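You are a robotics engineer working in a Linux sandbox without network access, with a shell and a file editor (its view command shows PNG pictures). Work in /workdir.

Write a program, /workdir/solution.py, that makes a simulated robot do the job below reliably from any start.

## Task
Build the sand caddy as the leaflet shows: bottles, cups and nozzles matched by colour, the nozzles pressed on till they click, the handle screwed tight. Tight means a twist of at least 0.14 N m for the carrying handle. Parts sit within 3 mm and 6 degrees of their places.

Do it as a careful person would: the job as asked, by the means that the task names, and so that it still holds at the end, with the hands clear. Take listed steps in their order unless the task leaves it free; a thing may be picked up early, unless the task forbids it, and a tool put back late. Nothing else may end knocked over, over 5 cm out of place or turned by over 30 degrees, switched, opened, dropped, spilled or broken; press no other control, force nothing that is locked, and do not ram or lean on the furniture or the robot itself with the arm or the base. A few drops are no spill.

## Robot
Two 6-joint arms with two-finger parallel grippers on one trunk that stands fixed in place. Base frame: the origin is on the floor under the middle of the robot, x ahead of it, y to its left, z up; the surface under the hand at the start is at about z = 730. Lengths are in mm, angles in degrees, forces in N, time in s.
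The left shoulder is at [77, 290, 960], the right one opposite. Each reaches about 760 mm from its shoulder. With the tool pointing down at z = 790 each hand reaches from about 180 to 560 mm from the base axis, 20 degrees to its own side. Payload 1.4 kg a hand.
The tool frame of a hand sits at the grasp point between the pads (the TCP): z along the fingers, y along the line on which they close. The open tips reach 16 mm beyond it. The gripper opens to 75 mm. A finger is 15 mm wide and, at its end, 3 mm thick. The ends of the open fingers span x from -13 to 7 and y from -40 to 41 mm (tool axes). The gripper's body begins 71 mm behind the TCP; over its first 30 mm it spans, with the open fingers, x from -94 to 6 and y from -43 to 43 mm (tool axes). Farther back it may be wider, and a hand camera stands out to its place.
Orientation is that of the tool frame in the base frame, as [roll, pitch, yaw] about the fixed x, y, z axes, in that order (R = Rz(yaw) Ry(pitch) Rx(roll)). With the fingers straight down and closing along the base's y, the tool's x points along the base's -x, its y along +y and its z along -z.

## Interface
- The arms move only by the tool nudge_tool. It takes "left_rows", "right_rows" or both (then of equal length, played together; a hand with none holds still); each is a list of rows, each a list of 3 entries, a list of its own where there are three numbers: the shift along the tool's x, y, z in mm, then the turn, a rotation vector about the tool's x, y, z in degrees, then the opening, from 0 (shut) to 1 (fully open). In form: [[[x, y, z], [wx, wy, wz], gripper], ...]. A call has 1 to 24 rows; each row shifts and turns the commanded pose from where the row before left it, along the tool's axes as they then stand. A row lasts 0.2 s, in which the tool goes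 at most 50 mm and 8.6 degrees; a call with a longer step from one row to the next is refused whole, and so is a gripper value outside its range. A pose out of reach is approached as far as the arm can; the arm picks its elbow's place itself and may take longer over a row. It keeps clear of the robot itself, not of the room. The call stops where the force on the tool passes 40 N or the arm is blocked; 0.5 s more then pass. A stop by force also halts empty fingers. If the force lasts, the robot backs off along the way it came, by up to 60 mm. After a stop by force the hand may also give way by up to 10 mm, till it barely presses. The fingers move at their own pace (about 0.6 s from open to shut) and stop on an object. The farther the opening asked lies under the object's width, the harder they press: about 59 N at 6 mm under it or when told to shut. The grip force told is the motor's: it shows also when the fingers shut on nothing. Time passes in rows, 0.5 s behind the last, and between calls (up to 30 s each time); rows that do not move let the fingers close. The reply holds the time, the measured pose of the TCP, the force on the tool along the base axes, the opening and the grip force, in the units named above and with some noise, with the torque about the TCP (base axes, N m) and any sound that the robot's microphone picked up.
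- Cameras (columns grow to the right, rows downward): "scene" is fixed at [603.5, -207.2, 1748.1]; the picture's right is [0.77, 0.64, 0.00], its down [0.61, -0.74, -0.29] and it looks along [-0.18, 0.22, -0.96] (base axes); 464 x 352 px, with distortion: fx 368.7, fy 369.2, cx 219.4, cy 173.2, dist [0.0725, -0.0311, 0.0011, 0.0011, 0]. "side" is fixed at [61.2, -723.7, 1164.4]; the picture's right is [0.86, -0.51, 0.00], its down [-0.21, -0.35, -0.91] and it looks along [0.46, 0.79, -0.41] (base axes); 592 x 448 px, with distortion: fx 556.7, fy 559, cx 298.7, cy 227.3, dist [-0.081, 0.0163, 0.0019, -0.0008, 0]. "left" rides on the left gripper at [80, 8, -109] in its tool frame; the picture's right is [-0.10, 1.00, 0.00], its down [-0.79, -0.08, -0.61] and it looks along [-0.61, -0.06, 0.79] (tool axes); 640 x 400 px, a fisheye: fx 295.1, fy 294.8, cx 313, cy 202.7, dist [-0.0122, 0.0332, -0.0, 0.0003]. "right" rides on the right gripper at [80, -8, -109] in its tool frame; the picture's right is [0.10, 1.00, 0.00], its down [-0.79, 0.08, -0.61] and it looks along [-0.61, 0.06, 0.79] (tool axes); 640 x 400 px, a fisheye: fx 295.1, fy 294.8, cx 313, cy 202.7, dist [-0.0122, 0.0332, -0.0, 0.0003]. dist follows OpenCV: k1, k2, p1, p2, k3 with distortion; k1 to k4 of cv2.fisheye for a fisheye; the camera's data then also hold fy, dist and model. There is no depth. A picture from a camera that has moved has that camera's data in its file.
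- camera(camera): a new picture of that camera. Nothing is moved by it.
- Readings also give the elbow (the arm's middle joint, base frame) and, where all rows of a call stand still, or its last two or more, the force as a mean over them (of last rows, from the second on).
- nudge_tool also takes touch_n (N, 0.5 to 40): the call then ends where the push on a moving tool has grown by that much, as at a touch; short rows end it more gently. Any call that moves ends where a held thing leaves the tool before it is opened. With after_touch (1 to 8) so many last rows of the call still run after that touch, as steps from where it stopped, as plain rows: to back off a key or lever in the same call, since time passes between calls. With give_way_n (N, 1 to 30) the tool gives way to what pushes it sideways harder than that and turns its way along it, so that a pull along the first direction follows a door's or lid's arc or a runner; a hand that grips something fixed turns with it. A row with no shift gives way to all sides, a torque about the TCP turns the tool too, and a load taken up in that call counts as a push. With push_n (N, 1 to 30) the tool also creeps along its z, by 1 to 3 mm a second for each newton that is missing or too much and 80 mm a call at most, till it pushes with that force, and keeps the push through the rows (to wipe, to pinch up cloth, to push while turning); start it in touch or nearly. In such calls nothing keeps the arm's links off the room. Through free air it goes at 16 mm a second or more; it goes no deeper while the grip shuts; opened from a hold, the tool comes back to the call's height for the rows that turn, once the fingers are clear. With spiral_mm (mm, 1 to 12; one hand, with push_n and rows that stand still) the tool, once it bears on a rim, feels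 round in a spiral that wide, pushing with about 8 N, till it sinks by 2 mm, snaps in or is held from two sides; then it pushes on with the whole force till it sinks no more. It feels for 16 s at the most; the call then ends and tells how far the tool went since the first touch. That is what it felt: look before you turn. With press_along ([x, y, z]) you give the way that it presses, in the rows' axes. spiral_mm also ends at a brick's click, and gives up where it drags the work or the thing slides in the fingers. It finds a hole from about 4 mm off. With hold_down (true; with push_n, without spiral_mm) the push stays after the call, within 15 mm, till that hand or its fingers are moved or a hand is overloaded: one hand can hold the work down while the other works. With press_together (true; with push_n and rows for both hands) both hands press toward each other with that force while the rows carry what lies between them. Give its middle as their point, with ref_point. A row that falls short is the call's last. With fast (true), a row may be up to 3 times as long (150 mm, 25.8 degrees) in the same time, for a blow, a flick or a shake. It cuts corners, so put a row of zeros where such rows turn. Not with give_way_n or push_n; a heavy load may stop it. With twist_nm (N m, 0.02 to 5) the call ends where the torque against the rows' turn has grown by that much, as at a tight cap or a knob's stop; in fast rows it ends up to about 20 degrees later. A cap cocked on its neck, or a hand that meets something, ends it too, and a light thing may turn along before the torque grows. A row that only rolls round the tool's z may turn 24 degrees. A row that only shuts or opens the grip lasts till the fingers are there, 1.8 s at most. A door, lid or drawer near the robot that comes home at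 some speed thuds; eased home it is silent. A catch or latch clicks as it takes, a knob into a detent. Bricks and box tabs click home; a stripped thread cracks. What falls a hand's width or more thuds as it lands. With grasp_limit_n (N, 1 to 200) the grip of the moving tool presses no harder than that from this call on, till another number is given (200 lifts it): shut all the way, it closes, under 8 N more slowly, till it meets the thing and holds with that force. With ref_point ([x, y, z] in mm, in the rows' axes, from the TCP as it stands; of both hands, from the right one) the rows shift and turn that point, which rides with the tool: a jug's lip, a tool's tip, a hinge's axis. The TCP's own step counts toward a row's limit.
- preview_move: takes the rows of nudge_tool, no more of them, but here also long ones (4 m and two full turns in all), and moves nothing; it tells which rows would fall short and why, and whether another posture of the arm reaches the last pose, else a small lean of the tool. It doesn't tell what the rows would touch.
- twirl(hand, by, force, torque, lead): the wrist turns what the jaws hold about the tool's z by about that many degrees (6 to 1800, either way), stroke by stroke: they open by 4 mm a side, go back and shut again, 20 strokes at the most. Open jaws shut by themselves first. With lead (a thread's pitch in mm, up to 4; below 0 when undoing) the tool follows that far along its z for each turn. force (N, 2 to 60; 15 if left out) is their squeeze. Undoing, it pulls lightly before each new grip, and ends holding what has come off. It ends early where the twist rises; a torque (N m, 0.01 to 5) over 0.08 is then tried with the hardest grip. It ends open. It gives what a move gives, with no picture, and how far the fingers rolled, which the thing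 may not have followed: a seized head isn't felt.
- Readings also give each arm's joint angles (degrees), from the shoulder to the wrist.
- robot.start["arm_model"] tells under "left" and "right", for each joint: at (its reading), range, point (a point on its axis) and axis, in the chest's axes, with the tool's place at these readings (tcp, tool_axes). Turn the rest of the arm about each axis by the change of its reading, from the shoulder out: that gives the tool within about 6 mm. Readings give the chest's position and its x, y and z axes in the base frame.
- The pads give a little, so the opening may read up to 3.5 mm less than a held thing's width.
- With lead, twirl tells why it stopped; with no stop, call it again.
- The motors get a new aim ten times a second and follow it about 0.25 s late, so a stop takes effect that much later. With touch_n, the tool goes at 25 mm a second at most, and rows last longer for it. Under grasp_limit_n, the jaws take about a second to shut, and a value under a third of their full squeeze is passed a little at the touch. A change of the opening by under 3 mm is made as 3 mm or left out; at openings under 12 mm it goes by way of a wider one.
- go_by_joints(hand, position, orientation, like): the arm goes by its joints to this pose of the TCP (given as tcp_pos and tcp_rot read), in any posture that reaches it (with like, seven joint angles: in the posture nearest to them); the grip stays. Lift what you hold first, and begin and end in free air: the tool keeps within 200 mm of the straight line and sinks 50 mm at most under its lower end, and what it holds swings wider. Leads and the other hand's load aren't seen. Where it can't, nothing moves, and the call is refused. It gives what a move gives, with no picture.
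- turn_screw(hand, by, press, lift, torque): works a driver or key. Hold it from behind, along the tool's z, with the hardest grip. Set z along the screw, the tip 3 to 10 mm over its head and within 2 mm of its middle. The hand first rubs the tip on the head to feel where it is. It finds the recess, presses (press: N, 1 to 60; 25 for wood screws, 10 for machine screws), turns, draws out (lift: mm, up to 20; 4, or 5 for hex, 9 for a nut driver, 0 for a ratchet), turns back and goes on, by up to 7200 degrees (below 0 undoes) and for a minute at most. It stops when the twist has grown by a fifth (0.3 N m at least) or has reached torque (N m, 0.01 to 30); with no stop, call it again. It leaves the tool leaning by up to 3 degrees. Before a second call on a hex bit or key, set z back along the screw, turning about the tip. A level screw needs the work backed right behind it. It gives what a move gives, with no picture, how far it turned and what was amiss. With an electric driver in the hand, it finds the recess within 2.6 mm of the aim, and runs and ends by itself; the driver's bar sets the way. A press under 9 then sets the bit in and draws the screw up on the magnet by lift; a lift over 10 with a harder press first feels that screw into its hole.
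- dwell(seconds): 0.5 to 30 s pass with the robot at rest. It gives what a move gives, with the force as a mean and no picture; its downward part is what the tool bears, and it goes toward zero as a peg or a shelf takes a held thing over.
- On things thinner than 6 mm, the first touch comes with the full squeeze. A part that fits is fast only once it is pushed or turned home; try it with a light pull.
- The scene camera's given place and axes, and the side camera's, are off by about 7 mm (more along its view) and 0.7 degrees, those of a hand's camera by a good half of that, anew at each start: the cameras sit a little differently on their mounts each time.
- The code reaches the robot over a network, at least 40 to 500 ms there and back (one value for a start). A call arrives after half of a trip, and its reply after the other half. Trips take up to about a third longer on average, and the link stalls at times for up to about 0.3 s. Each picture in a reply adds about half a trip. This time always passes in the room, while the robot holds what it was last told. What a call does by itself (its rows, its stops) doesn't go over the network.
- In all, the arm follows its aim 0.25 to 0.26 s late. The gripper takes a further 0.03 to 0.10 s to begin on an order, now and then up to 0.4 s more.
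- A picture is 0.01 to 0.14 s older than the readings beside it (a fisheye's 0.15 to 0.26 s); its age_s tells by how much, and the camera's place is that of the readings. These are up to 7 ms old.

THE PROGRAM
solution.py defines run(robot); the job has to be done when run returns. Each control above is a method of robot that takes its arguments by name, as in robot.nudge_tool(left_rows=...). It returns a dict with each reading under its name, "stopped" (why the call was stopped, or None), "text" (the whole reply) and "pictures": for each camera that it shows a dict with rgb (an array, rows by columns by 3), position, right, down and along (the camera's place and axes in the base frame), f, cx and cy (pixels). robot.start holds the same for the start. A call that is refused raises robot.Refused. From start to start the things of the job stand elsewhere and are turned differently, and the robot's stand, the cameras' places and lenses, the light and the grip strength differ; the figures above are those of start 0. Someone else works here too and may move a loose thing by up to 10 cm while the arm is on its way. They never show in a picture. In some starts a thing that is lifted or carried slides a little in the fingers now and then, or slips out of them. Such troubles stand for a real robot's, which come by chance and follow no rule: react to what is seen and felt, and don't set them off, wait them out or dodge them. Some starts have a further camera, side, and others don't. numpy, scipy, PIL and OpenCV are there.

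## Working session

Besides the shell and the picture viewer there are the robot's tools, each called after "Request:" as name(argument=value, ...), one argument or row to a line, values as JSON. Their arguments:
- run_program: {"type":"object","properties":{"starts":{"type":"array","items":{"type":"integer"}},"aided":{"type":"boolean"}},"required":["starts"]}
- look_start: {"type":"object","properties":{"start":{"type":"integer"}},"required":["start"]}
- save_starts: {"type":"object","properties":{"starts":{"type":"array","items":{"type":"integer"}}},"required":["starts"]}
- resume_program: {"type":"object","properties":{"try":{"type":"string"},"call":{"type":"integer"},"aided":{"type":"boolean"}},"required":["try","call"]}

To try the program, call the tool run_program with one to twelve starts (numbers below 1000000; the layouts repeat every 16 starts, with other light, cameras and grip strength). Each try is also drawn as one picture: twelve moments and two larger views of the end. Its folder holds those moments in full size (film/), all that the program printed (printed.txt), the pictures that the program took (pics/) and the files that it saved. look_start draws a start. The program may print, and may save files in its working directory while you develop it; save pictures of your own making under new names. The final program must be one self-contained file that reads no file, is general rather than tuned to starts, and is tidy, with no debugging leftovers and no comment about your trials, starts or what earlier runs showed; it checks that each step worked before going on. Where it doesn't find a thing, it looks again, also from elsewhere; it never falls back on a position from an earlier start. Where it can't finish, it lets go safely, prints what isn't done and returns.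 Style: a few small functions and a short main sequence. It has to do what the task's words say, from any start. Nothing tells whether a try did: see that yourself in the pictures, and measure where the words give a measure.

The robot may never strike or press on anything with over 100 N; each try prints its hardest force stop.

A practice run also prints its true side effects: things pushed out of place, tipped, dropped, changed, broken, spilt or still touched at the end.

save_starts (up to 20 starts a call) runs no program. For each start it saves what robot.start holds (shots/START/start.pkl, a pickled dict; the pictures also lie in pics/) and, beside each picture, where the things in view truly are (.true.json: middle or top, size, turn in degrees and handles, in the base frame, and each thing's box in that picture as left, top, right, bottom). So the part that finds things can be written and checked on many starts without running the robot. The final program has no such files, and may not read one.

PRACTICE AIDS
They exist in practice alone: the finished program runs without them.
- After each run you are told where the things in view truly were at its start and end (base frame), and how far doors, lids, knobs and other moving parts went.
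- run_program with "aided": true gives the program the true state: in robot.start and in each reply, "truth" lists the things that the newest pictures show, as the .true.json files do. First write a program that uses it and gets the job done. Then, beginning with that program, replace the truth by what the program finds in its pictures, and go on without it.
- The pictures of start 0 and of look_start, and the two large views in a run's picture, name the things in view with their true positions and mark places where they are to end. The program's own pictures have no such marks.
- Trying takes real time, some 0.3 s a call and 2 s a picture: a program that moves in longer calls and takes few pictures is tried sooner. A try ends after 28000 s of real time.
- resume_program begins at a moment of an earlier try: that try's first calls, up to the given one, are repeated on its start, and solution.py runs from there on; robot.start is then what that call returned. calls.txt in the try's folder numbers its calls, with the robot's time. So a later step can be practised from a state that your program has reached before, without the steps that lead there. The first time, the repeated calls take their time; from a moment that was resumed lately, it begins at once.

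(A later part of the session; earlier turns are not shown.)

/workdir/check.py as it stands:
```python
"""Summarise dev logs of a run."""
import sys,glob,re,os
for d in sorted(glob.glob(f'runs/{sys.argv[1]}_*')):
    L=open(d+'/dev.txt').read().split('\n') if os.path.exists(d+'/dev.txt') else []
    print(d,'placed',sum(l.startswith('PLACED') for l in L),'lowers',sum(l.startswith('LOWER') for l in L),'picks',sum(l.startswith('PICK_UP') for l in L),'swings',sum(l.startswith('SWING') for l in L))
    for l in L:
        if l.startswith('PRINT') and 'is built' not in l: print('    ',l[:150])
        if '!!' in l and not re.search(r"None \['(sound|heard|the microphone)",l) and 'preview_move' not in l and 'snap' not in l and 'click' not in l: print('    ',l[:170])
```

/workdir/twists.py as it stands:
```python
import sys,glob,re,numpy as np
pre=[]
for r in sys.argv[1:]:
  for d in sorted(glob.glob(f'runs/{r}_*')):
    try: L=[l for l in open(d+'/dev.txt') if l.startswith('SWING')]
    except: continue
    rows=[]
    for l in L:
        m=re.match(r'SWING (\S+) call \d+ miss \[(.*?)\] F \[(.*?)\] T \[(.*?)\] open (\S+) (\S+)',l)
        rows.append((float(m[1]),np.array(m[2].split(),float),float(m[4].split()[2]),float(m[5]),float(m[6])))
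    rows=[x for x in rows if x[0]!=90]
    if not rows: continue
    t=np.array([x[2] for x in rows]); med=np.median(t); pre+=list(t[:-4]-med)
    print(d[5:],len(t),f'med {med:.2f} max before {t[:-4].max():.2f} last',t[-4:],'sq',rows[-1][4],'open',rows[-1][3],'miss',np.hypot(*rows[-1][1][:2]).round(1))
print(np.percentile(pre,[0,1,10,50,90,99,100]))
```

Request:
run_program(
  starts=[7032,7033,7034,7035,7036,7037,7038,7039,7040,7041,7042,7043],
  aided=true,
)

```text
start 7032: the program ran to its end; ended at 990 s after 585 calls; force stops 0; side effects: none; picture: runs/053_start7032/film.png
truly, at the start (base frame, mm): caddy foot middle [464.0, 32.0, 747.0], turned 7.0 degrees; red sand bottle middle [484.0, 225.0, 772.0], turned -144.0 degrees; yellow sand bottle middle [499.0, 413.0, 772.0], turned -69.0 degrees; green sand bottle middle [494.0, 319.0, 772.0], turned -94.0 degrees; blue sand bottle middle [431.0, 394.0, 772.0], turned -137.0 degrees; purple sand bottle middle [404.0, 280.0, 772.0], turned -69.0 degrees; red nozzle middle [487.0, -248.0, 749.0], turned -89.0 degrees; yellow nozzle middle [403.0, -337.0, 749.0], turned -89.0 degrees; green nozzle middle [400.0, -167.0, 749.0], turned -89.0 degrees; blue nozzle middle [403.0, -251.0, 749.0], turned -89.0 degrees; purple nozzle middle [483.0, -163.0, 749.0], turned -89.0 degrees; carrying handle middle [490.0, -343.0, 812.0], turned -89.0 degrees; nozzle tray middle [447.0, -254.0, 738.0], turned -89.0 degrees; bottle tray middle [452.0, 322.0, 737.0], turned -94.0 degrees; batik mat middle [681.0, -292.0, 754.0], its own corners [[761.0, -251.0, 731.0], [679.0, -390.0, 733.0], [738.0, -340.0, 754.0], [622.0, -224.0, 731.0]], 22% lying open; caddy leaflet middle [696.0, 30.0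, 863.0], turned -91.0 degrees
truly, at the end (base frame, mm): caddy foot middle [313.0, 25.0, 747.0], turned 0.0 degrees; red sand bottle middle [313.0, -31.0, 782.0], turned -166.0 degrees; yellow sand bottle middle [366.0, 9.0, 782.0], turned -126.0 degrees; green sand bottle middle [345.0, 71.0, 782.0], turned -136.0 degrees; blue sand bottle middle [280.0, 71.0, 782.0], turned 123.0 degrees; purple sand bottle middle [259.0, 6.0, 782.0], turned -120.0 degrees; red nozzle middle [313.0, -31.0, 827.0], turned -89.0 degrees; yellow nozzle middle [366.0, 9.0, 827.0], turned -37.0 degrees; green nozzle middle [345.0, 71.0, 827.0], turned -55.0 degrees; blue nozzle middle [280.0, 71.0, 827.0], turned -55.0 degrees; purple nozzle middle [259.0, 6.0, 827.0], turned -49.0 degrees; carrying handle middle [313.0, 25.0, 829.0], turned -31.0 degrees; bottle tray middle [452.0, 322.0, 737.0], turned -94.0 degrees; nozzle tray middle [447.0, -254.0, 738.0], turned -89.0 degrees; batik mat middle [681.0, -292.0, 754.0], its own corners [[761.0, -251.0, 731.0], [679.0, -390.0, 733.0], [738.0, -340.0, 754.0], [622.0, -224.0, 731.0]], 22% lying open
The sand caddy is built.

start 7033: the program ran to its end; ended at 826 s after 582 calls; force stops 0; side effects: none; picture: runs/053_start7033/film.png
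truly, at the start (base frame, mm): caddy foot middle [448.0, -19.0, 747.0], turned -60.0 degrees; red sand bottle middle [499.0, 162.0, 772.0], turned -144.0 degrees; yellow sand bottle middle [511.0, 350.0, 772.0], turned -69.0 degrees; green sand bottle middle [507.0, 256.0, 772.0], turned -94.0 degrees; blue sand bottle middle [398.0, 316.0, 772.0], turned 71.0 degrees; purple sand bottle middle [418.0, 215.0, 772.0], turned -69.0 degrees; red nozzle middle [490.0, -303.0, 749.0], turned -94.0 degrees; yellow nozzle middle [399.0, -385.0, 749.0], turned -94.0 degrees; green nozzle middle [411.0, -215.0, 749.0], turned -94.0 degrees; blue nozzle middle [407.0, -299.0, 749.0], turned -94.0 degrees; purple nozzle middle [494.0, -219.0, 749.0], turned -94.0 degrees; carrying handle middle [484.0, -398.0, 812.0], turned -94.0 degrees; nozzle tray middle [450.0, -306.0, 738.0], turned -94.0 degrees; bottle tray middle [465.0, 258.0, 737.0], turned -94.0 degrees; batik mat middle [680.0, -342.0, 754.0], its own corners [[761.0, -301.0, 731.0], [679.0, -440.0, 733.0], [738.0, -390.0, 754.0], [622.0, -274.0, 731.0]], 22% lying open; caddy leaflet middle [720.0, -25.0, 863.0], turned -91.0 degrees
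truly, at the end (base frame, mm): caddy foot middle [313.0, 2.0, 747.0], turned -64.0 degrees; red sand bottle middle [263.0, -23.0, 782.0], turned 157.0 degrees; yellow sand bottle middle [321.0, -54.0, 782.0], turned -107.0 degrees; green sand bottle middle [368.0, -9.0, 782.0], turned -132.0 degrees; blue sand bottle middle [339.0, 50.0, 782.0], turned 28.0 degrees; purple sand bottle middle [273.0, 42.0, 782.0], turned -106.0 degrees; red nozzle middle [263.0, -23.0, 827.0], turned -80.0 degrees; yellow nozzle middle [322.0, -54.0, 827.0], turned -37.0 degrees; green nozzle middle [368.0, -9.0, 828.0], turned -62.0 degrees; blue nozzle middle [339.0, 50.0, 827.0], turned -60.0 degrees; purple nozzle middle [273.0, 42.0, 827.0], turned -46.0 degrees; carrying handle middle [313.0, 2.0, 829.0], turned -31.0 degrees; nozzle tray middle [450.0, -306.0, 738.0], turned -94.0 degrees; bottle tray middle [465.0, 258.0, 737.0], turned -94.0 degrees; batik mat middle [680.0, -342.0, 754.0], its own corners [[761.0, -301.0, 731.0], [679.0, -440.0, 733.0], [738.0, -390.0, 754.0], [622.0, -274.0, 731.0]], 22% lying open
The sand caddy is built.

start 7034: the program ran to its end; ended at 1055 s after 641 calls; force stops 0; side effects: none; picture: runs/053_start7034/film.png
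truly, at the start (base frame, mm): caddy foot middle [482.0, 63.0, 747.0], turned -88.0 degrees; red sand bottle middle [502.0, 217.0, 772.0], turned -141.0 degrees; yellow sand bottle middle [505.0, 404.0, 772.0], turned -66.0 degrees; green sand bottle middle [505.0, 310.0, 772.0], turned -91.0 degrees; blue sand bottle middle [223.0, 341.0, 768.0], turned 93.0 degrees; purple sand bottle middle [418.0, 266.0, 772.0], turned -66.0 degrees; red nozzle middle [500.0, -277.0, 749.0], turned -94.0 degrees; yellow nozzle middle [408.0, -358.0, 749.0], turned -94.0 degrees; green nozzle middle [420.0, -188.0, 749.0], turned -94.0 degrees; blue nozzle middle [416.0, -272.0, 749.0], turned -94.0 degrees; purple nozzle middle [503.0, -192.0, 749.0], turned -94.0 degrees; carrying handle middle [494.0, -371.0, 812.0], turned -94.0 degrees; bottle tray middle [463.0, 311.0, 737.0], turned -91.0 degrees; nozzle tray middle [460.0, -279.0, 738.0], turned -94.0 degrees; teal t-shirt middle [701.0, 395.0, 762.0], its own corners (two of the hem, then the upper outer ends) [[622.0, 390.0, 731.0], [694.0, 399.0, 731.0], [750.0, 297.0, 731.0], [646.0, 472.0, 731.0]], the middle of its top edge [785.0, 373.0, 735.0], 20% lying open
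truly, at the end (base frame, mm): caddy foot middle [314.0, 31.0, 747.0], turned -85.0 degrees; red sand bottle middle [257.0, 26.0, 782.0], turned 177.0 degrees; yellow sand bottle middle [301.0, -23.0, 782.0], turned -131.0 degrees; green sand bottle middle [362.0, 3.0, 782.0], turned -137.0 degrees; blue sand bottle middle [356.0, 67.0, 782.0], turned 43.0 degrees; purple sand bottle middle [291.0, 84.0, 782.0], turned -103.0 degrees; red nozzle middle [258.0, 26.0, 828.0], turned -76.0 degrees; yellow nozzle middle [301.0, -23.0, 827.0], turned -34.0 degrees; green nozzle middle [362.0, 3.0, 827.0], turned -65.0 degrees; blue nozzle middle [356.0, 67.0, 827.0], turned -66.0 degrees; purple nozzle middle [291.0, 84.0, 827.0], turned -48.0 degrees; carrying handle middle [314.0, 31.0, 829.0], turned -31.0 degrees; nozzle tray middle [460.0, -279.0, 738.0], turned -94.0 degrees; bottle tray middle [463.0, 311.0, 737.0], turned -91.0 degrees; batik mat middle [681.0, -292.0, 754.0], its own corners [[761.0, -251.0, 731.0], [679.0, -390.0, 733.0], [738.0, -340.0, 754.0], [622.0, -224.0, 731.0]], 22% lying open
Trying again: the handle doesn't slide down
The sand caddy is built.

start 7035: the program ran to its end; ended at 821 s after 605 calls; force stops 0; side effects: none; picture: runs/053_start7035/film.png
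truly, at the start (base frame, mm): caddy foot middle [492.0, 79.0, 747.0], turned 44.0 degrees; red sand bottle middle [548.0, 270.0, 772.0], turned -136.0 degrees; yellow sand bottle middle [535.0, 458.0, 772.0], turned -61.0 degrees; green sand bottle middle [543.0, 364.0, 772.0], turned -86.0 degrees; blue sand bottle middle [353.0, 439.0, 768.0], turned 173.0 degrees; purple sand bottle middle [461.0, 312.0, 772.0], turned -61.0 degrees; red nozzle middle [554.0, -197.0, 749.0], turned -87.0 degrees; yellow nozzle middle [473.0, -288.0, 749.0], turned -87.0 degrees; green nozzle middle [464.0, -118.0, 749.0], turned -87.0 degrees; blue nozzle middle [470.0, -202.0, 749.0], turned -87.0 degrees; purple nozzle middle [547.0, -112.0, 749.0], turned -87.0 degrees; carrying handle middle [559.0, -292.0, 812.0], turned -87.0 degrees; bottle tray middle [501.0, 361.0, 737.0], turned -86.0 degrees; nozzle tray middle [514.0, -204.0, 738.0], turned -87.0 degrees
truly, at the end (base frame, mm): caddy foot middle [321.0, 40.0, 747.0], turned 50.0 degrees; red sand bottle middle [365.0, 4.0, 782.0], turned 142.0 degrees; yellow sand bottle middle [369.0, 70.0, 782.0], turned -117.0 degrees; green sand bottle middle [307.0, 95.0, 782.0], turned -156.0 degrees; blue sand bottle middle [266.0, 45.0, 782.0], turned 96.0 degrees; purple sand bottle middle [300.0, -12.0, 782.0], turned -116.0 degrees; red nozzle middle [365.0, 4.0, 827.0], turned -93.0 degrees; yellow nozzle middle [368.0, 70.0, 828.0], turned -38.0 degrees; green nozzle middle [307.0, 95.0, 827.0], turned -52.0 degrees; blue nozzle middle [266.0, 45.0, 827.0], turned -61.0 degrees; purple nozzle middle [300.0, -12.0, 827.0], turned -56.0 degrees; carrying handle middle [321.0, 40.0, 829.0], turned -35.0 degrees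; bottle tray middle [501.0, 361.0, 737.0], turned -86.0 degrees; nozzle tray middle [514.0, -204.0, 738.0], turned -87.0 degrees
The sand caddy is built.

start 7036: the program ran to its end; ended at 829 s after 614 calls; force stops 0; side effects: none; picture: runs/053_start7036/film.png
truly, at the start (base frame, mm): caddy foot middle [465.0, 28.0, 747.0], turned -9.0 degrees; red sand bottle middle [503.0, 234.0, 772.0], turned -141.0 degrees; yellow sand bottle middle [507.0, 422.0, 772.0], turned -66.0 degrees; green sand bottle middle [507.0, 328.0, 772.0], turned -91.0 degrees; blue sand bottle middle [418.0, 366.0, 772.0], turned -143.0 degrees; purple sand bottle middle [420.0, 283.0, 772.0], turned -66.0 degrees; red nozzle middle [495.0, -277.0, 749.0], turned -92.0 degrees; yellow nozzle middle [406.0, -361.0, 749.0], turned -92.0 degrees; green nozzle middle [413.0, -191.0, 749.0], turned -92.0 degrees; blue nozzle middle [411.0, -275.0, 749.0], turned -92.0 degrees; purple nozzle middle [496.0, -192.0, 749.0], turned -92.0 degrees; carrying handle middle [492.0, -372.0, 812.0], turned -92.0 degrees; bottle tray middle [465.0, 329.0, 737.0], turned -91.0 degrees; caddy leaflet middle [680.0, 50.0, 863.0], turned -89.0 degrees; nozzle tray middle [455.0, -281.0, 738.0], turned -92.0 degrees
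truly, at the end (base frame, mm): caddy foot middle [319.0, 15.0, 747.0], turned -9.0 degrees; red sand bottle middle [310.0, -41.0, 782.0], turned 174.0 degrees; yellow sand bottle middle [368.0, -11.0, 782.0], turned -125.0 degrees; green sand bottle middle [357.0, 54.0, 782.0], turned -111.0 degrees; blue sand bottle middle [292.0, 64.0, 782.0], turned 162.0 degrees; purple sand bottle middle [262.0, 6.0, 782.0], turned -118.0 degrees; red nozzle middle [310.0, -41.0, 827.0], turned -87.0 degrees; yellow nozzle middle [368.0, -11.0, 827.0], turned -37.0 degrees; green nozzle middle [357.0, 54.0, 828.0], turned -54.0 degrees; blue nozzle middle [292.0, 64.0, 827.0], turned -57.0 degrees; purple nozzle middle [262.0, 6.0, 827.0], turned -48.0 degrees; carrying handle middle [319.0, 15.0, 829.0], turned -31.0 degrees; nozzle tray middle [455.0, -281.0, 738.0], turned -92.0 degrees; bottle tray middle [465.0, 329.0, 737.0], turned -91.0 degrees; batik mat middle [681.0, -292.0, 754.0], its own corners [[761.0, -251.0, 731.0], [679.0, -390.0, 733.0], [738.0, -340.0, 754.0], [622.0, -224.0, 731.0]], 22% lying open
Trying again: the green bottle has slipped
The sand caddy is built.

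start 7037: the program ran to its end; ended at 871 s after 672 calls; force stops 0; side effects: none; picture: runs/053_start7037/film.png
truly, at the start (base frame, mm): caddy foot middle [446.0, -69.0, 747.0], turned 55.0 degrees; red sand bottle middle [501.0, 116.0, 772.0], turned -140.0 degrees; yellow sand bottle middle [500.0, 304.0, 772.0], turned -65.0 degrees; green sand bottle middle [503.0, 210.0, 772.0], turned -90.0 degrees; blue sand bottle middle [352.0, 256.0, 768.0], turned 27.0 degrees; purple sand bottle middle [417.0, 164.0, 772.0], turned -65.0 degrees; red nozzle middle [487.0, -366.0, 749.0], turned -88.0 degrees; yellow nozzle middle [404.0, -455.0, 749.0], turned -88.0 degrees; green nozzle middle [399.0, -286.0, 749.0], turned -88.0 degrees; blue nozzle middle [403.0, -369.0, 749.0], turned -88.0 degrees; purple nozzle middle [482.0, -281.0, 749.0], turned -88.0 degrees; carrying handle middle [490.0, -461.0, 812.0], turned -88.0 degrees; nozzle tray middle [447.0, -372.0, 738.0], turned -88.0 degrees; bottle tray middle [461.0, 210.0, 737.0], turned -90.0 degrees; batik mat middle [680.0, -392.0, 754.0], its own corners [[761.0, -351.0, 731.0], [679.0, -490.0, 733.0], [738.0, -440.0, 754.0], [622.0, -324.0, 731.0]], 22% lying open; caddy leaflet middle [713.0, -56.0, 863.0], turned -86.0 degrees
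truly, at the end (base frame, mm): caddy foot middle [315.0, -33.0, 747.0], turned 57.0 degrees; red sand bottle middle [361.0, -63.0, 782.0], turned 153.0 degrees; yellow sand bottle middle [359.0, 1.0, 782.0], turned -109.0 degrees; green sand bottle middle [295.0, 19.0, 782.0], turned -129.0 degrees; blue sand bottle middle [258.0, -35.0, 782.0], turned -23.0 degrees; purple sand bottle middle [300.0, -86.0, 782.0], turned -102.0 degrees; red nozzle middle [361.0, -63.0, 827.0], turned -101.0 degrees; yellow nozzle middle [359.0, 1.0, 827.0], turned -38.0 degrees; green nozzle middle [295.0, 19.0, 827.0], turned -36.0 degrees; blue nozzle middle [258.0, -35.0, 827.0], turned -3.0 degrees; purple nozzle middle [300.0, -86.0, 827.0], turned -49.0 degrees; carrying handle middle [315.0, -33.0, 829.0], turned -21.0 degrees; nozzle tray middle [447.0, -372.0, 738.0], turned -88.0 degrees; bottle tray middle [461.0, 210.0, 737.0], turned -90.0 degrees; batik mat middle [680.0, -392.0, 754.0], its own corners [[761.0, -351.0, 731.0], [679.0, -490.0, 733.0], [738.0, -440.0, 754.0], [622.0, -324.0, 731.0]], 22% lying open
The sand caddy is built.

start 7038: the program ran to its end; ended at 821 s after 599 calls; force stops 0; side effects: none; picture: runs/053_start7038/film.png
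truly, at the start (base frame, mm): caddy foot middle [449.0, -41.0, 747.0], turned 151.0 degrees; red sand bottle middle [503.0, 157.0, 772.0], turned -140.0 degrees; yellow sand bottle middle [505.0, 345.0, 772.0], turned -65.0 degrees; green sand bottle middle [506.0, 251.0, 772.0], turned -90.0 degrees; blue sand bottle middle [227.0, 301.0, 768.0], turned -118.0 degrees; purple sand bottle middle [420.0, 206.0, 772.0], turned -65.0 degrees; red nozzle middle [489.0, -320.0, 749.0], turned -88.0 degrees; yellow nozzle middle [406.0, -410.0, 749.0], turned -88.0 degrees; green nozzle middle [401.0, -240.0, 749.0], turned -88.0 degrees; blue nozzle middle [405.0, -324.0, 749.0], turned -88.0 degrees; purple nozzle middle [483.0, -235.0, 749.0], turned -88.0 degrees; carrying handle middle [492.0, -415.0, 812.0], turned -88.0 degrees; nozzle tray middle [449.0, -327.0, 738.0], turned -88.0 degrees; bottle tray middle [464.0, 252.0, 737.0], turned -90.0 degrees; caddy leaflet middle [695.0, -20.0, 863.0], turned -88.0 degrees; batik mat middle [680.0, -342.0, 754.0], its own corners [[761.0, -301.0, 731.0], [679.0, -440.0, 733.0], [738.0, -390.0, 754.0], [622.0, -274.0, 731.0]], 22% lying open
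truly, at the end (base frame, mm): caddy foot middle [317.0, -29.0, 747.0], turned 153.0 degrees; red sand bottle middle [341.0, 21.0, 782.0], turned -167.0 degrees; yellow sand bottle middle [276.0, 10.0, 782.0], turned -165.0 degrees; green sand bottle middle [266.0, -54.0, 782.0], turned 176.0 degrees; blue sand bottle middle [326.0, -85.0, 782.0], turned 84.0 degrees; purple sand bottle middle [371.0, -37.0, 782.0], turned -99.0 degrees; red nozzle middle [341.0, 21.0, 827.0], turned -76.0 degrees; yellow nozzle middle [276.0, 10.0, 827.0], turned -14.0 degrees; green nozzle middle [266.0, -54.0, 827.0], turned -47.0 degrees; blue nozzle middle [326.0, -85.0, 827.0], turned -24.0 degrees; purple nozzle middle [371.0, -37.0, 827.0], turned -56.0 degrees; carrying handle middle [317.0, -29.0, 829.0], turned -25.0 degrees; nozzle tray middle [449.0, -327.0, 738.0], turned -88.0 degrees; bottle tray middle [464.0, 252.0, 737.0], turned -90.0 degrees; batik mat middle [680.0, -342.0, 754.0], its own corners [[761.0, -301.0, 731.0], [679.0, -440.0, 733.0], [738.0, -390.0, 754.0], [622.0, -274.0, 731.0]], 22% lying open
The sand caddy is built.

start 7039: the program ran to its end; ended at 843 s after 604 calls; force stops 0; side effects: none; picture: runs/053_start7039/film.png
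truly, at the start (base frame, mm): caddy foot middle [458.0, 30.0, 747.0], turned -95.0 degrees; red sand bottle middle [503.0, 227.0, 772.0], turned -140.0 degrees; yellow sand bottle middle [503.0, 415.0, 772.0], turned -65.0 degrees; green sand bottle middle [505.0, 321.0, 772.0], turned -90.0 degrees; blue sand bottle middle [285.0, 365.0, 768.0], turned 141.0 degrees; purple sand bottle middle [419.0, 275.0, 772.0], turned -65.0 degrees; red nozzle middle [483.0, -258.0, 749.0], turned -98.0 degrees; yellow nozzle middle [385.0, -332.0, 749.0], turned -98.0 degrees; green nozzle middle [410.0, -164.0, 749.0], turned -98.0 degrees; blue nozzle middle [399.0, -247.0, 749.0], turned -98.0 degrees; purple nozzle middle [492.0, -173.0, 749.0], turned -98.0 degrees; carrying handle middle [469.0, -352.0, 812.0], turned -98.0 degrees; nozzle tray middle [442.0, -257.0, 738.0], turned -98.0 degrees; bottle tray middle [463.0, 321.0, 737.0], turned -90.0 degrees; batik mat middle [681.0, -292.0, 754.0], its own corners [[761.0, -251.0, 731.0], [679.0, -390.0, 733.0], [738.0, -340.0, 754.0], [622.0, -224.0, 731.0]], 22% lying open; caddy leaflet middle [731.0, 48.0, 863.0], turned -100.0 degrees
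truly, at the end (base frame, mm): caddy foot middle [318.0, 50.0, 747.0], turned -94.0 degrees; red sand bottle middle [262.0, 53.0, 782.0], turned 157.0 degrees; yellow sand bottle middle [297.0, -2.0, 782.0], turned -133.0 degrees; green sand bottle middle [361.0, 14.0, 782.0], turned -138.0 degrees; blue sand bottle middle [365.0, 81.0, 782.0], turned 69.0 degrees; purple sand bottle middle [304.0, 104.0, 782.0], turned -101.0 degrees; red nozzle middle [262.0, 53.0, 827.0], turned -84.0 degrees; yellow nozzle middle [297.0, -2.0, 827.0], turned -42.0 degrees; green nozzle middle [361.0, 14.0, 827.0], turned -72.0 degrees; blue nozzle middle [365.0, 81.0, 827.0], turned -54.0 degrees; purple nozzle middle [304.0, 104.0, 827.0], turned -55.0 degrees; carrying handle middle [318.0, 50.0, 829.0], turned -38.0 degrees; bottle tray middle [463.0, 321.0, 737.0], turned -90.0 degrees; nozzle tray middle [442.0, -257.0, 738.0], turned -98.0 degrees; teal t-shirt middle [701.0, 395.0, 762.0], its own corners (two of the hem, then the upper outer ends) [[622.0, 390.0, 731.0], [694.0, 399.0, 731.0], [750.0, 297.0, 731.0], [646.0, 472.0, 731.0]], the middle of its top edge [785.0, 373.0, 735.0], 20% lying open
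The sand caddy is built.

start 7040: the program ran to its end; ended at 957 s after 577 calls; force stops 0; side effects: none; picture: runs/053_start7040/film.png
truly, at the start (base frame, mm): caddy foot middle [512.0, 38.0, 747.0], turned 28.0 degrees; red sand bottle middle [553.0, 227.0, 772.0], turned -140.0 degrees; yellow sand bottle middle [553.0, 415.0, 772.0], turned -65.0 degrees; green sand bottle middle [555.0, 321.0, 772.0], turned -90.0 degrees; blue sand bottle middle [295.0, 350.0, 768.0], turned 129.0 degrees; purple sand bottle middle [469.0, 275.0, 772.0], turned -65.0 degrees; red nozzle middle [532.0, -252.0, 749.0], turned -94.0 degrees; yellow nozzle middle [440.0, -332.0, 749.0], turned -94.0 degrees; green nozzle middle [454.0, -163.0, 749.0], turned -94.0 degrees; blue nozzle middle [448.0, -247.0, 749.0], turned -94.0 degrees; purple nozzle middle [536.0, -167.0, 749.0], turned -94.0 degrees; carrying handle middle [525.0, -347.0, 812.0], turned -94.0 degrees; bottle tray middle [513.0, 321.0, 737.0], turned -90.0 degrees; nozzle tray middle [492.0, -254.0, 738.0], turned -94.0 degrees; caddy leaflet middle [756.0, 52.0, 863.0], turned -86.0 degrees
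truly, at the end (base frame, mm): caddy foot middle [317.0, 23.0, 747.0], turned 26.0 degrees; red sand bottle middle [341.0, -27.0, 782.0], turned -140.0 degrees; yellow sand bottle middle [372.0, 32.0, 782.0], turned -120.0 degrees; green sand bottle middle [326.0, 79.0, 782.0], turned -112.0 degrees; blue sand bottle middle [268.0, 49.0, 782.0], turned 48.0 degrees; purple sand bottle middle [276.0, -16.0, 782.0], turned -117.0 degrees; red nozzle middle [341.0, -27.0, 827.0], turned -95.0 degrees; yellow nozzle middle [372.0, 32.0, 828.0], turned -41.0 degrees; green nozzle middle [326.0, 79.0, 827.0], turned -57.0 degrees; blue nozzle middle [268.0, 49.0, 827.0], turned -61.0 degrees; purple nozzle middle [276.0, -16.0, 827.0], turned -54.0 degrees; carrying handle middle [317.0, 23.0, 829.0], turned -36.0 degrees; nozzle tray middle [492.0, -254.0, 738.0], turned -94.0 degrees; bottle tray middle [513.0, 321.0, 737.0], turned -90.0 degrees
The sand caddy is built.

start 7041: the program ran to its end; ended at 887 s after 635 calls; force stops 0; side effects: none; picture: runs/053_start7041/film.png
truly, at the start (base frame, mm): caddy foot middle [526.0, -56.0, 747.0], turned 85.0 degrees; red sand bottle middle [562.0, 167.0, 772.0], turned -137.0 degrees; yellow sand bottle middle [551.0, 354.0, 772.0], turned -62.0 degrees; green sand bottle middle [558.0, 261.0, 772.0], turned -87.0 degrees; blue sand bottle middle [453.0, 319.0, 772.0], turned 74.0 degrees; purple sand bottle middle [475.0, 210.0, 772.0], turned -62.0 degrees; red nozzle middle [553.0, -314.0, 749.0], turned -90.0 degrees; yellow nozzle middle [467.0, -401.0, 749.0], turned -90.0 degrees; green nozzle middle [468.0, -231.0, 749.0], turned -90.0 degrees; blue nozzle middle [469.0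, -315.0, 749.0], turned -90.0 degrees; purple nozzle middle [551.0, -229.0, 749.0], turned -90.0 degrees; carrying handle middle [553.0, -409.0, 812.0], turned -90.0 degrees; bottle tray middle [516.0, 258.0, 737.0], turned -87.0 degrees; nozzle tray middle [513.0, -319.0, 738.0], turned -90.0 degrees
truly, at the end (base frame, mm): caddy foot middle [311.0, -27.0, 747.0], turned 84.0 degrees; red sand bottle middle [366.0, -35.0, 782.0], turned -170.0 degrees; yellow sand bottle middle [334.0, 23.0, 782.0], turned -93.0 degrees; green sand bottle middle [269.0, 10.0, 782.0], turned -155.0 degrees; blue sand bottle middle [262.0, -55.0, 782.0], turned 13.0 degrees; purple sand bottle middle [322.0, -82.0, 782.0], turned -104.0 degrees; red nozzle middle [366.0, -35.0, 827.0], turned 32.0 degrees; yellow nozzle middle [334.0, 23.0, 827.0], turned -27.0 degrees; green nozzle middle [269.0, 10.0, 827.0], turned -46.0 degrees; blue nozzle middle [262.0, -55.0, 827.0], turned -17.0 degrees; purple nozzle middle [322.0, -82.0, 827.0], turned -59.0 degrees; carrying handle middle [311.0, -27.0, 829.0], turned -30.0 degrees; nozzle tray middle [513.0, -319.0, 738.0], turned -90.0 degrees; bottle tray middle [516.0, 258.0, 737.0], turned -87.0 degrees
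The sand caddy is built.

start 7042: the program ran to its end; ended at 826 s after 587 calls; force stops 0; side effects: none; picture: runs/053_start7042/film.png
truly, at the start (base frame, mm): caddy foot middle [474.0, 110.0, 747.0], turned -103.0 degrees; red sand bottle middle [499.0, 322.0, 772.0], turned -139.0 degrees; yellow sand bottle middle [495.0, 510.0, 772.0], turned -64.0 degrees; green sand bottle middle [499.0, 416.0, 772.0], turned -89.0 degrees; blue sand bottle middle [438.0, 436.0, 772.0], turned -85.0 degrees; purple sand bottle middle [414.0, 369.0, 772.0], turned -64.0 degrees; red nozzle middle [501.0, -143.0, 749.0], turned -91.0 degrees; yellow nozzle middle [414.0, -229.0, 749.0], turned -91.0 degrees; green nozzle middle [417.0, -59.0, 749.0], turned -91.0 degrees; blue nozzle middle [417.0, -143.0, 749.0], turned -91.0 degrees; purple nozzle middle [500.0, -58.0, 749.0], turned -91.0 degrees; carrying handle middle [500.0, -238.0, 812.0], turned -91.0 degrees; bottle tray middle [457.0, 416.0, 737.0], turned -89.0 degrees; nozzle tray middle [461.0, -148.0, 738.0], turned -91.0 degrees; caddy leaflet middle [711.0, 130.0, 863.0], turned -91.0 degrees
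truly, at the end (base frame, mm): caddy foot middle [320.0, 57.0, 747.0], turned -102.0 degrees; red sand bottle middle [266.0, 70.0, 782.0], turned 169.0 degrees; yellow sand bottle middle [291.0, 10.0, 782.0], turned -162.0 degrees; green sand bottle middle [357.0, 15.0, 782.0], turned -165.0 degrees; blue sand bottle middle [371.0, 79.0, 782.0], turned -121.0 degrees; purple sand bottle middle [314.0, 112.0, 782.0], turned -112.0 degrees; red nozzle middle [266.0, 70.0, 827.0], turned -67.0 degrees; yellow nozzle middle [291.0, 10.0, 827.0], turned -45.0 degrees; green nozzle middle [357.0, 15.0, 827.0], turned -31.0 degrees; blue nozzle middle [371.0, 79.0, 827.0], turned -58.0 degrees; purple nozzle middle [314.0, 112.0, 827.0], turned -58.0 degrees; carrying handle middle [320.0, 57.0, 829.0], turned -41.0 degrees; bottle tray middle [457.0, 416.0, 737.0], turned -89.0 degrees; nozzle tray middle [456.0, -155.0, 738.0], turned -88.0 degrees
The sand caddy is built.

start 7043: the program ran to its end; ended at 898 s after 661 calls; force stops 0; side effects: none; picture: runs/053_start7043/film.png
truly, at the start (base frame, mm): caddy foot middle [491.0, 37.0, 747.0], turned -93.0 degrees; red sand bottle middle [557.0, 235.0, 772.0], turned -139.0 degrees; yellow sand bottle middle [554.0, 423.0, 772.0], turned -64.0 degrees; green sand bottle middle [558.0, 329.0, 772.0], turned -89.0 degrees; blue sand bottle middle [333.0, 336.0, 768.0], turned 150.0 degrees; purple sand bottle middle [472.0, 282.0, 772.0], turned -64.0 degrees; red nozzle middle [544.0, -227.0, 749.0], turned -92.0 degrees; yellow nozzle middle [455.0, -312.0, 749.0], turned -92.0 degrees; green nozzle middle [461.0, -142.0, 749.0], turned -92.0 degrees; blue nozzle middle [460.0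, -226.0, 749.0], turned -92.0 degrees; purple nozzle middle [544.0, -142.0, 749.0], turned -92.0 degrees; carrying handle middle [541.0, -322.0, 812.0], turned -92.0 degrees; nozzle tray middle [504.0, -231.0, 738.0], turned -92.0 degrees; bottle tray middle [516.0, 329.0, 737.0], turned -89.0 degrees; batik mat middle [730.0, -292.0, 754.0], its own corners [[811.0, -251.0, 731.0], [729.0, -390.0, 733.0], [788.0, -340.0, 754.0], [672.0, -224.0, 731.0]], 22% lying open
truly, at the end (base frame, mm): caddy foot middle [316.0, 17.0, 747.0], turned -88.0 degrees; red sand bottle middle [260.0, 16.0, 782.0], turned 93.0 degrees; yellow sand bottle middle [300.0, -37.0, 782.0], turned -134.0 degrees; green sand bottle middle [362.0, -15.0, 782.0], turned -140.0 degrees; blue sand bottle middle [359.0, 51.0, 782.0], turned 102.0 degrees; purple sand bottle middle [297.0, 70.0, 782.0], turned -107.0 degrees; red nozzle middle [260.0, 16.0, 827.0], turned -83.0 degrees; yellow nozzle middle [300.0, -37.0, 828.0], turned -43.0 degrees; green nozzle middle [362.0, -15.0, 828.0], turned -70.0 degrees; blue nozzle middle [359.0, 51.0, 827.0], turned -74.0 degrees; purple nozzle middle [297.0, 70.0, 827.0], turned 36.0 degrees; carrying handle middle [316.0, 17.0, 829.0], turned -39.0 degrees; bottle tray middle [516.0, 329.0, 737.0], turned -89.0 degrees; nozzle tray middle [504.0, -231.0, 738.0], turned -92.0 degrees
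The sand caddy is built.
```

```bash
cd /workdir; python3 check.py 053 | cut -c1-170; python3 twists.py 053 | cut -c1-200; grep -E "^LOWER handle|^PRINT|^GRIP handle" runs/053_start7034/dev.txt | cut -c1-170
```

```text
runs/053_start7032 placed 11 lowers 26 picks 11 swings 46
runs/053_start7033 placed 11 lowers 25 picks 11 swings 52
runs/053_start7034 placed 11 lowers 34 picks 12 swings 46
     PRINT Trying again: the handle doesn't slide down
runs/053_start7035 placed 11 lowers 28 picks 11 swings 48
runs/053_start7036 placed 11 lowers 24 picks 12 swings 46
     PRINT Trying again: the green bottle has slipped
runs/053_start7037 placed 11 lowers 38 picks 11 swings 46
runs/053_start7038 placed 11 lowers 24 picks 11 swings 46
runs/053_start7039 placed 11 lowers 24 picks 11 swings 46
runs/053_start7040 placed 11 lowers 23 picks 11 swings 46
runs/053_start7041 placed 11 lowers 34 picks 11 swings 46
runs/053_start7042 placed 11 lowers 22 picks 11 swings 52
runs/053_start7043 placed 11 lowers 38 picks 12 swings 46
053_start7032 39 med 0.05 max before 0.08 last [0.24 0.35 0.3  0.33] sq 31.3 open 33.0 miss 2.0
053_start7033 43 med 0.05 max before 0.41 last [0.18 0.26 0.35 0.19] sq 26.9 open 32.9 miss 1.8
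053_start7034 39 med 0.05 max before 0.07 last [0.17 0.42 0.27 0.47] sq 30.7 open 32.9 miss 1.2
053_start7035 40 med 0.05 max before 0.16 last [0.35 0.4  0.45 0.44] sq 29.8 open 32.9 miss 2.1
053_start7036 39 med 0.05 max before 0.09 last [0.23 0.39 0.27 0.33] sq 27.4 open 33.0 miss 1.6
053_start7037 39 med 0.04 max before 0.11 last [0.2  0.42 0.32 0.4 ] sq 28.6 open 33.1 miss 3.3
053_start7038 39 med 0.04 max before 0.08 last [0.23 0.28 0.44 0.34] sq 32.8 open 32.8 miss 0.5
053_start7039 39 med 0.03 max before 0.07 last [0.2  0.34 0.49 0.46] sq 29.9 open 32.7 miss 1.2
053_start7040 39 med 0.03 max before 0.07 last [0.23 0.34 0.28 0.34] sq 27.5 open 32.9 miss 1.3
053_start7041 39 med 0.05 max before 0.10 last [0.3  0.32 0.4  0.34] sq 27.4 open 32.8 miss 0.7
053_start7042 43 med 0.05 max before 0.41 last [0.21 0.21 0.42 0.27] sq 31.4 open 32.8 miss 2.1
053_start7043 39 med 0.05 max before 0.10 last [0.2  0.2  0.32 0.37] sq 31.1 open 32.8 miss 2.1
[-0.08 -0.06 -0.03  0.    0.03  0.2   0.36]
GRIP handle call 487 right est (array([ 490.02, -380.41,  808.74]), 0) true ([494.0, -371.0, 812.0], -94.0, 0, [734.0, 891.0])
LOWER handle call 507 aim [ 0.  5. 14.] at [-6.22  3.91  9.36] sunk 4.58 lean 0.8 F [-0.6 -0.8  0.4]
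LOWER handle call 514 aim [-0.5 -0.  14. ] at [-8.56  1.87  9.26] sunk 4.73 lean 1.1 F [0.4 0.  0.1]
PRINT Trying again: the handle doesn't slide down
GRIP handle call 526 right est (array([ 292.24, -193.1 ,  808.15]), 0) true ([293.0, -193.0, 808.0], -58.0, 0, [730.0, 887.0])
LOWER handle call 543 aim [-0.  5. 14.] at [-0.41  5.36 11.55] sunk 1.79 lean 0.3 F [1.1 0.2 4.4]
LOWER handle call 550 aim [-0.5  0.  14. ] at [-0.38 -0.14  7.89] sunk 6.09 lean 0.2 F [1.7 1.1 0.1]
PRINT The sand caddy is built.
```

```bash
cd /workdir && awk '/^GRIP handle call 487/{p=1} p{print} /^PRINT Trying/{if(p)exit}' runs/053_start7034/dev.txt | cut -c1-250; sed -n 1,400p src/a_geometry.py | grep -n -A14 -E "^PROFILE|handle" | head -90
```

```text
GRIP handle call 487 right est (array([ 490.02, -380.41,  808.74]), 0) true ([494.0, -371.0, 812.0], -94.0, 0, [734.0, 891.0])
   glide call 488 t 761.8 to [ 490.02 -380.41  876.24] miss [ 0.6  -1.61 -1.15] dq [-0.18  0.14  0.04 -0.31 -0.01 -0.11] lead [-0.28  0.59  0.61 -0.2  -0.07  0.49] trim [ 0. -0.  0. -0.  0.  0.]
   glide call 489 t 763.1 to [ 490.02 -380.41  876.24] miss [ 0.08 -1.35 -1.35] dq [-0.18  0.11  0.14 -0.27 -0.01  0.07] lead [ 0.06  0.24  0.41  0.32 -0.06  0.41] trim [ 0. -0.  0. -0.  0.  0.]
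   glide call 490 t 764.4 to [ 490.02 -380.41  876.24] miss [-2.14 -0.89 -1.17] dq [-0.18  0.06  0.16  0.25 -0.01  0.08] lead [ 0.33  0.03  0.05  0.17 -0.05  0.25] trim [ 0.09 -0.06 -0.06  0.13  0.    0.  ]
   glide call 491 t 765.6 to [ 490.02 -380.41  876.24] miss [-0.51  0.2  -1.26] dq [ 0.    0.09  0.13 -0.06 -0.01  0.08] lead [ 0.39 -0.13 -0.25  0.07 -0.04  0.1 ] trim [ 0.17 -0.06 -0.14  0.13  0.01 -0.04]
   grip -> True call 492 est (array([ 490.37, -378.52,  808.75]), 0) true ([494.0, -370.0, 813.0], -94.0, 1, [734.0, 891.0]) tool -10 12
   glide call 493 t 768.5 to [ 489.78 -378.46  900.28] miss [-0.78  0.17 -4.19] dq [ 0.    0.66 -0.15  0.2   0.    0.  ] lead [ 0.12 -1.26 -0.65  0.4  -0.04  0.  ] trim [ 0.13 -0.08 -0.16  0.1   0.01 -0.06]
   pick_up -> True call 493 est (array([ 488.8 , -378.2 ,  829.55]), 1) true ([493.0, -370.0, 833.0], -94.0, 1, [754.0, 912.0]) tool -10 11
   glide call 495 t 774.7 to [ 315.6    31.55 1000.04] miss [-1.38  1.34 -4.86] dq [ 0.13  0.64  0.1  -0.   -0.38 -0.11] lead [ 0.29 -1.38  0.56 -0.5  -0.02 -0.2 ] trim [ 0. -0. -0.  0.  0. -0.]
   fit 85 call 497 handle:0.73 foot:0.75 moved [ 1.79 -0.59  0.37 -1.11  0.23  0.83 -0.58 -0.06] pass [0.01 0.11 0.02] 0.1s
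   glide call 498 t 779.9 to [315.72  28.92 924.65] miss [-0.78  1.45 -3.13] dq [ 0.21  0.72 -0.42  0.2  -0.04 -0.08] lead [-0.3  -1.52  1.07 -0.7  -0.3  -0.09] trim [ 0. -0. -0.  0.  0. -0.]
   fit 86 call 500 handle:0.75 foot:0.78 moved [ 0.37 -0.05  0.77 -0.14  0.93  0.38  0.08  0.01] pass [0.04 0.02 0.1 ] 0.1s
   glide call 501 t 784.4 to [311.35  30.85 912.82] miss [ 1.87 -1.74 -2.23] dq [-0.38  0.75 -0.65  0.64 -0.17 -0.33] lead [ 0.38 -1.58  1.3  -1.14 -0.13  0.6 ] trim [ 0. -0. -0.  0.  0. -0.]
   glide call 502 t 785.7 to [311.35  30.85 911.82] miss [-0.2  -0.85 -2.75] dq [-0.1   0.41 -0.02  0.13 -0.17 -0.12] lead [ 0.5  -1.36  0.77 -0.7   0.18  0.67] trim [ 0. -0. -0.  0.  0. -0.]
   glide call 503 t 787.0 to [311.35  30.85 911.82] miss [-1.12  0.97 -2.35] dq [ 0.19  0.29  0.09 -0.17  0.04  0.35] lead [ 0.3  -1.31  0.67 -0.5   0.22  0.27] trim [ 0.   -0.   -0.    0.    0.08 -0.  ]
   glide call 504 t 788.2 to [311.35  30.85 911.82] miss [-1.34  0.46 -1.95] dq [ 0.19  0.17  0.18 -0.12  0.04  0.15] lead [-0.06 -1.35  0.34 -0.16  0.14 -0.17] trim [ 0.   -0.14 -0.    0.    0.08 -0.  ]
   glide call 505 t 789.4 to [311.35  30.85 911.82] miss [-1.09  0.51 -0.75] dq [ 0.16  0.07  0.05 -0.    0.04  0.15] lead [-0.33 -1.33  0.05 -0.04  0.06 -0.37] trim [-0.09 -0.14 -0.09  0.06  0.06 -0.  ]
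   glide call 506 t 790.9 to [311.35  30.85 906.82] miss [1.04 0.2  1.17] dq [-0.08 -0.11 -0.08 -0.08  0.04  0.05] lead [-0.29 -0.99  0.5  -0.28 -0.01 -0.44] trim [-0.17 -0.13 -0.08  0.06  0.03 -0.07]
   push [-0.  -0.  -2.5] call 506 now at [-2.42  3.73 14.19] F [ 0.4  0.3 -0.6] T [-0.02  0.06 -0.06] open 32.6
   push [-0. -0. -5.] call 506 now at [-2.42  3.73 14.19] F [ 0.4  0.3 -0.6] T [-0.02  0.06 -0.06] open 32.6
LOWER handle call 507 aim [ 0.  5. 14.] at [-6.22  3.91  9.36] sunk 4.58 lean 0.8 F [-0.6 -0.8  0.4]
   glide call 508 t 794.2 to [315.    27.41 912.82] miss [ 1.29 -1.05 -0.12] dq [-0.13  0.25 -0.37  0.37  0.21 -0.1 ] lead [-0.3  -0.29 -0.26  0.09 -0.31 -0.26] trim [-0.15 -0.12 -0.08  0.05  0.03 -0.06]
   glide call 509 t 795.4 to [315.    27.41 911.82] miss [ 1.81  0.18 -0.95] dq [-0.14  0.28 -0.2  -0.13  0.07 -0.1 ] lead [-0.06 -0.73  0.4  -0.08 -0.43 -0.07] trim [-0.15 -0.11 -0.07  0.05  0.03 -0.06]
   glide call 510 t 796.7 to [315.    27.41 911.82] miss [ 1.01 -0.34 -1.16] dq [-0.14  0.16  0.02 -0.14 -0.03 -0.1 ] lead [ 0.15 -1.    0.43  0.16 -0.4   0.1 ] trim [-0.08 -0.25 -0.07  0.05  0.03 -0.01]
   glide call 511 t 797.9 to [315.    27.41 911.82] miss [ 0.95 -0.41 -1.16] dq [-0.14  0.14  0.05 -0.15 -0.03 -0.1 ] lead [ 0.33 -1.15  0.35  0.39 -0.33  0.25] trim [-0.01 -0.25 -0.07  0.12  0.03  0.04]
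   glide call 512 t 799.2 to [315.    27.41 911.82] miss [ 0.48 -0.77 -1.16] dq [-0.12  0.1   0.11 -0.07 -0.03 -0.1 ] lead [ 0.48 -1.24  0.17  0.52 -0.27  0.38] trim [ 0.06 -0.31 -0.1   0.19  0.04  0.09]
   glide call 513 t 800.4 to [315.    27.41 906.82] miss [-1.03  1.03  1.11] dq [ 0.18 -0.07 -0.14  0.14 -0.03  0.05] lead [ 0.3  -1.03  0.55 -0.26 -0.2   0.36] trim [ 0.11 -0.35 -0.14  0.18  0.06  0.13]
   push [-0.  -0.  -2.5] call 513 now at [-1.31  0.83 14.11] F [ 2.1  1.8 -0.8] T [ 0.01 -0.02  0.01] open 32.6
   push [-0. -0. -5.] call 513 now at [-1.31  0.83 14.11] F [ 2.1  1.8 -0.8] T [ 0.01 -0.02  0.01] open 32.6
LOWER handle call 514 aim [-0.5 -0.  14. ] at [-8.56  1.87  9.26] sunk 4.73 lean 1.1 F [0.4 0.  0.1]
   glide call 515 t 804.0 to [315.31  27.8  894.82] miss [-4.86 -3.26  7.6 ] dq [ 0.17 -0.49 -1.04  2.66 -0.11  0.02] lead [ 0.    0.92  1.57 -2.99  0.04  0.27] trim [ 0.1  -0.31 -0.13  0.16  0.05  0.11]
   glide call 516 t 806.3 to [315.31  27.8  919.82] miss [-0.3   0.94 -1.7 ] dq [ 0.07  0.59 -0.54  0.37 -0.1   0.07] lead [-0.17 -0.37 -0.21  0.23  0.21  0.12] trim [ 0.08 -0.26 -0.11  0.13  0.04  0.1 ]
PRINT Trying again: the handle doesn't slide down
1:"""Build the sand caddy: bottles into their cups, nozzles onto the bottles, the handle onto the stud.
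2-
3-Every part is a turned shape whose outline is fitted to the hand cameras' pictures. The same fits
4-calibrate the arms, whose true poses differ from their readings. Lengths are in mm, angles in degrees.
5-"""
6-from contextlib import suppress
7-
8-import cv2
9-import numpy as np
10-from numpy.linalg import inv, norm
11-from scipy.ndimage import gaussian_filter1d
12-from scipy.spatial.transform import Rotation
13-
14-COLOURS = ["red", "yellow", "green", "blue", "purple"]  # the cups, anticlockwise
15-TABLE = 730.0
--
196:def make_handle():
197-    shape = Lathe((0, 0, "plain"), (11, 0, "plain"), (11, 14, "plain"), (10.5, 14, "wood"), (7.4, 29, "wood"), (7.4, 121, "wood"),
198-                  (11, 129, "wood"), (17, 133, "wood"), (17, 152, "wood"), (12, HANDLE_TOP, "wood"), (0, HANDLE_TOP, ""))
199:    return Thing("handle", "wood", [(shape, pose())], 87.4)
200-
201-
202-def make_parts():
203-    """The foot, and the parts that go on it in the leaflet's order."""
204:    foot, handle = make_foot(), make_handle()
205-    bottles, nozzles = [make_bottle(c) for c in COLOURS[::-1]], [make_nozzle(c) for c in COLOURS[::-1]]
206-    for bottle, nozzle in zip(bottles, nozzles):
207-        bottle.base, bottle.home, bottle.entry = foot, cup_place(bottle.colour), CUP_RIM - CUP_FLOOR
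208-        nozzle.base, nozzle.home, nozzle.entry = bottle, pose(at=UP * SHOULDER), BOTTLE_TOP - SHOULDER
209:    handle.base, handle.home, handle.entry = foot, pose(at=UP * COLLAR_TOP), STUD_TOP - COLLAR_TOP
210:    return foot, bottles, nozzles, handle
211-
212-
```

```bash
cd /workdir && cat lowers.py; python3 lowers.py 053 | cut -c1-200 | tail -30; for s in 7037 7043; do grep -E "^LOWER" runs/053_start$s/dev.txt | awk '{print $2,$3}' | uniq -c | awk '$1>3'; done
```

```text
import sys,glob,re,collections,numpy as np
C=collections.defaultdict(list)
for pat in sys.argv[1:]:
  for d in sorted(glob.glob(f'runs/{pat}_*/dev.txt')):
    n=collections.Counter(); last={}
    for l in open(d):
        m=re.match(r'LOWER (.*) call (\d+) aim \[(.*?)\] at \[(.*?)\]',l)
        if m: n[m[1]]+=1; last[m[1]]=(np.array(m[3].split(),float)[:2],np.array(m[4].split(),float)[:2])
    for k,v in n.items():
        C[k.split()[-1]].append(v)
        if v>4: print(d[5:-8],k,v,*last[k])
for k,v in C.items(): print(k,sorted(collections.Counter(v).items()))
053_start7034 blue bottle 5 [-0.5 -1.3] [ 0.92 -1.12]
053_start7034 yellow bottle 7 [ 0.8 -0. ] [-0.82 -0.89]
053_start7035 handle 6 [-0.5  1.3] [-0.87  1.4 ]
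053_start7037 yellow nozzle 9 [-0.5  0. ] [-1.14 -0.67]
053_start7037 handle 10 [-0.5 -0. ] [-0.34 -0.09]
053_start7041 yellow nozzle 5 [-0.5 -1.3] [-1.57 -0.97]
053_start7041 handle 10 [-0.5  0. ] [-0.28 -0.31]
053_start7043 green bottle 14 [1.8 0. ] [-0.62 -1.84]
bottle [(2, 46), (3, 10), (4, 1), (5, 1), (7, 1), (14, 1)]
nozzle [(2, 50), (3, 7), (4, 1), (5, 1), (9, 1)]
handle [(2, 5), (3, 3), (4, 1), (6, 1), (10, 2)]
      9 yellow nozzle
     10 handle call
     14 green bottle
```

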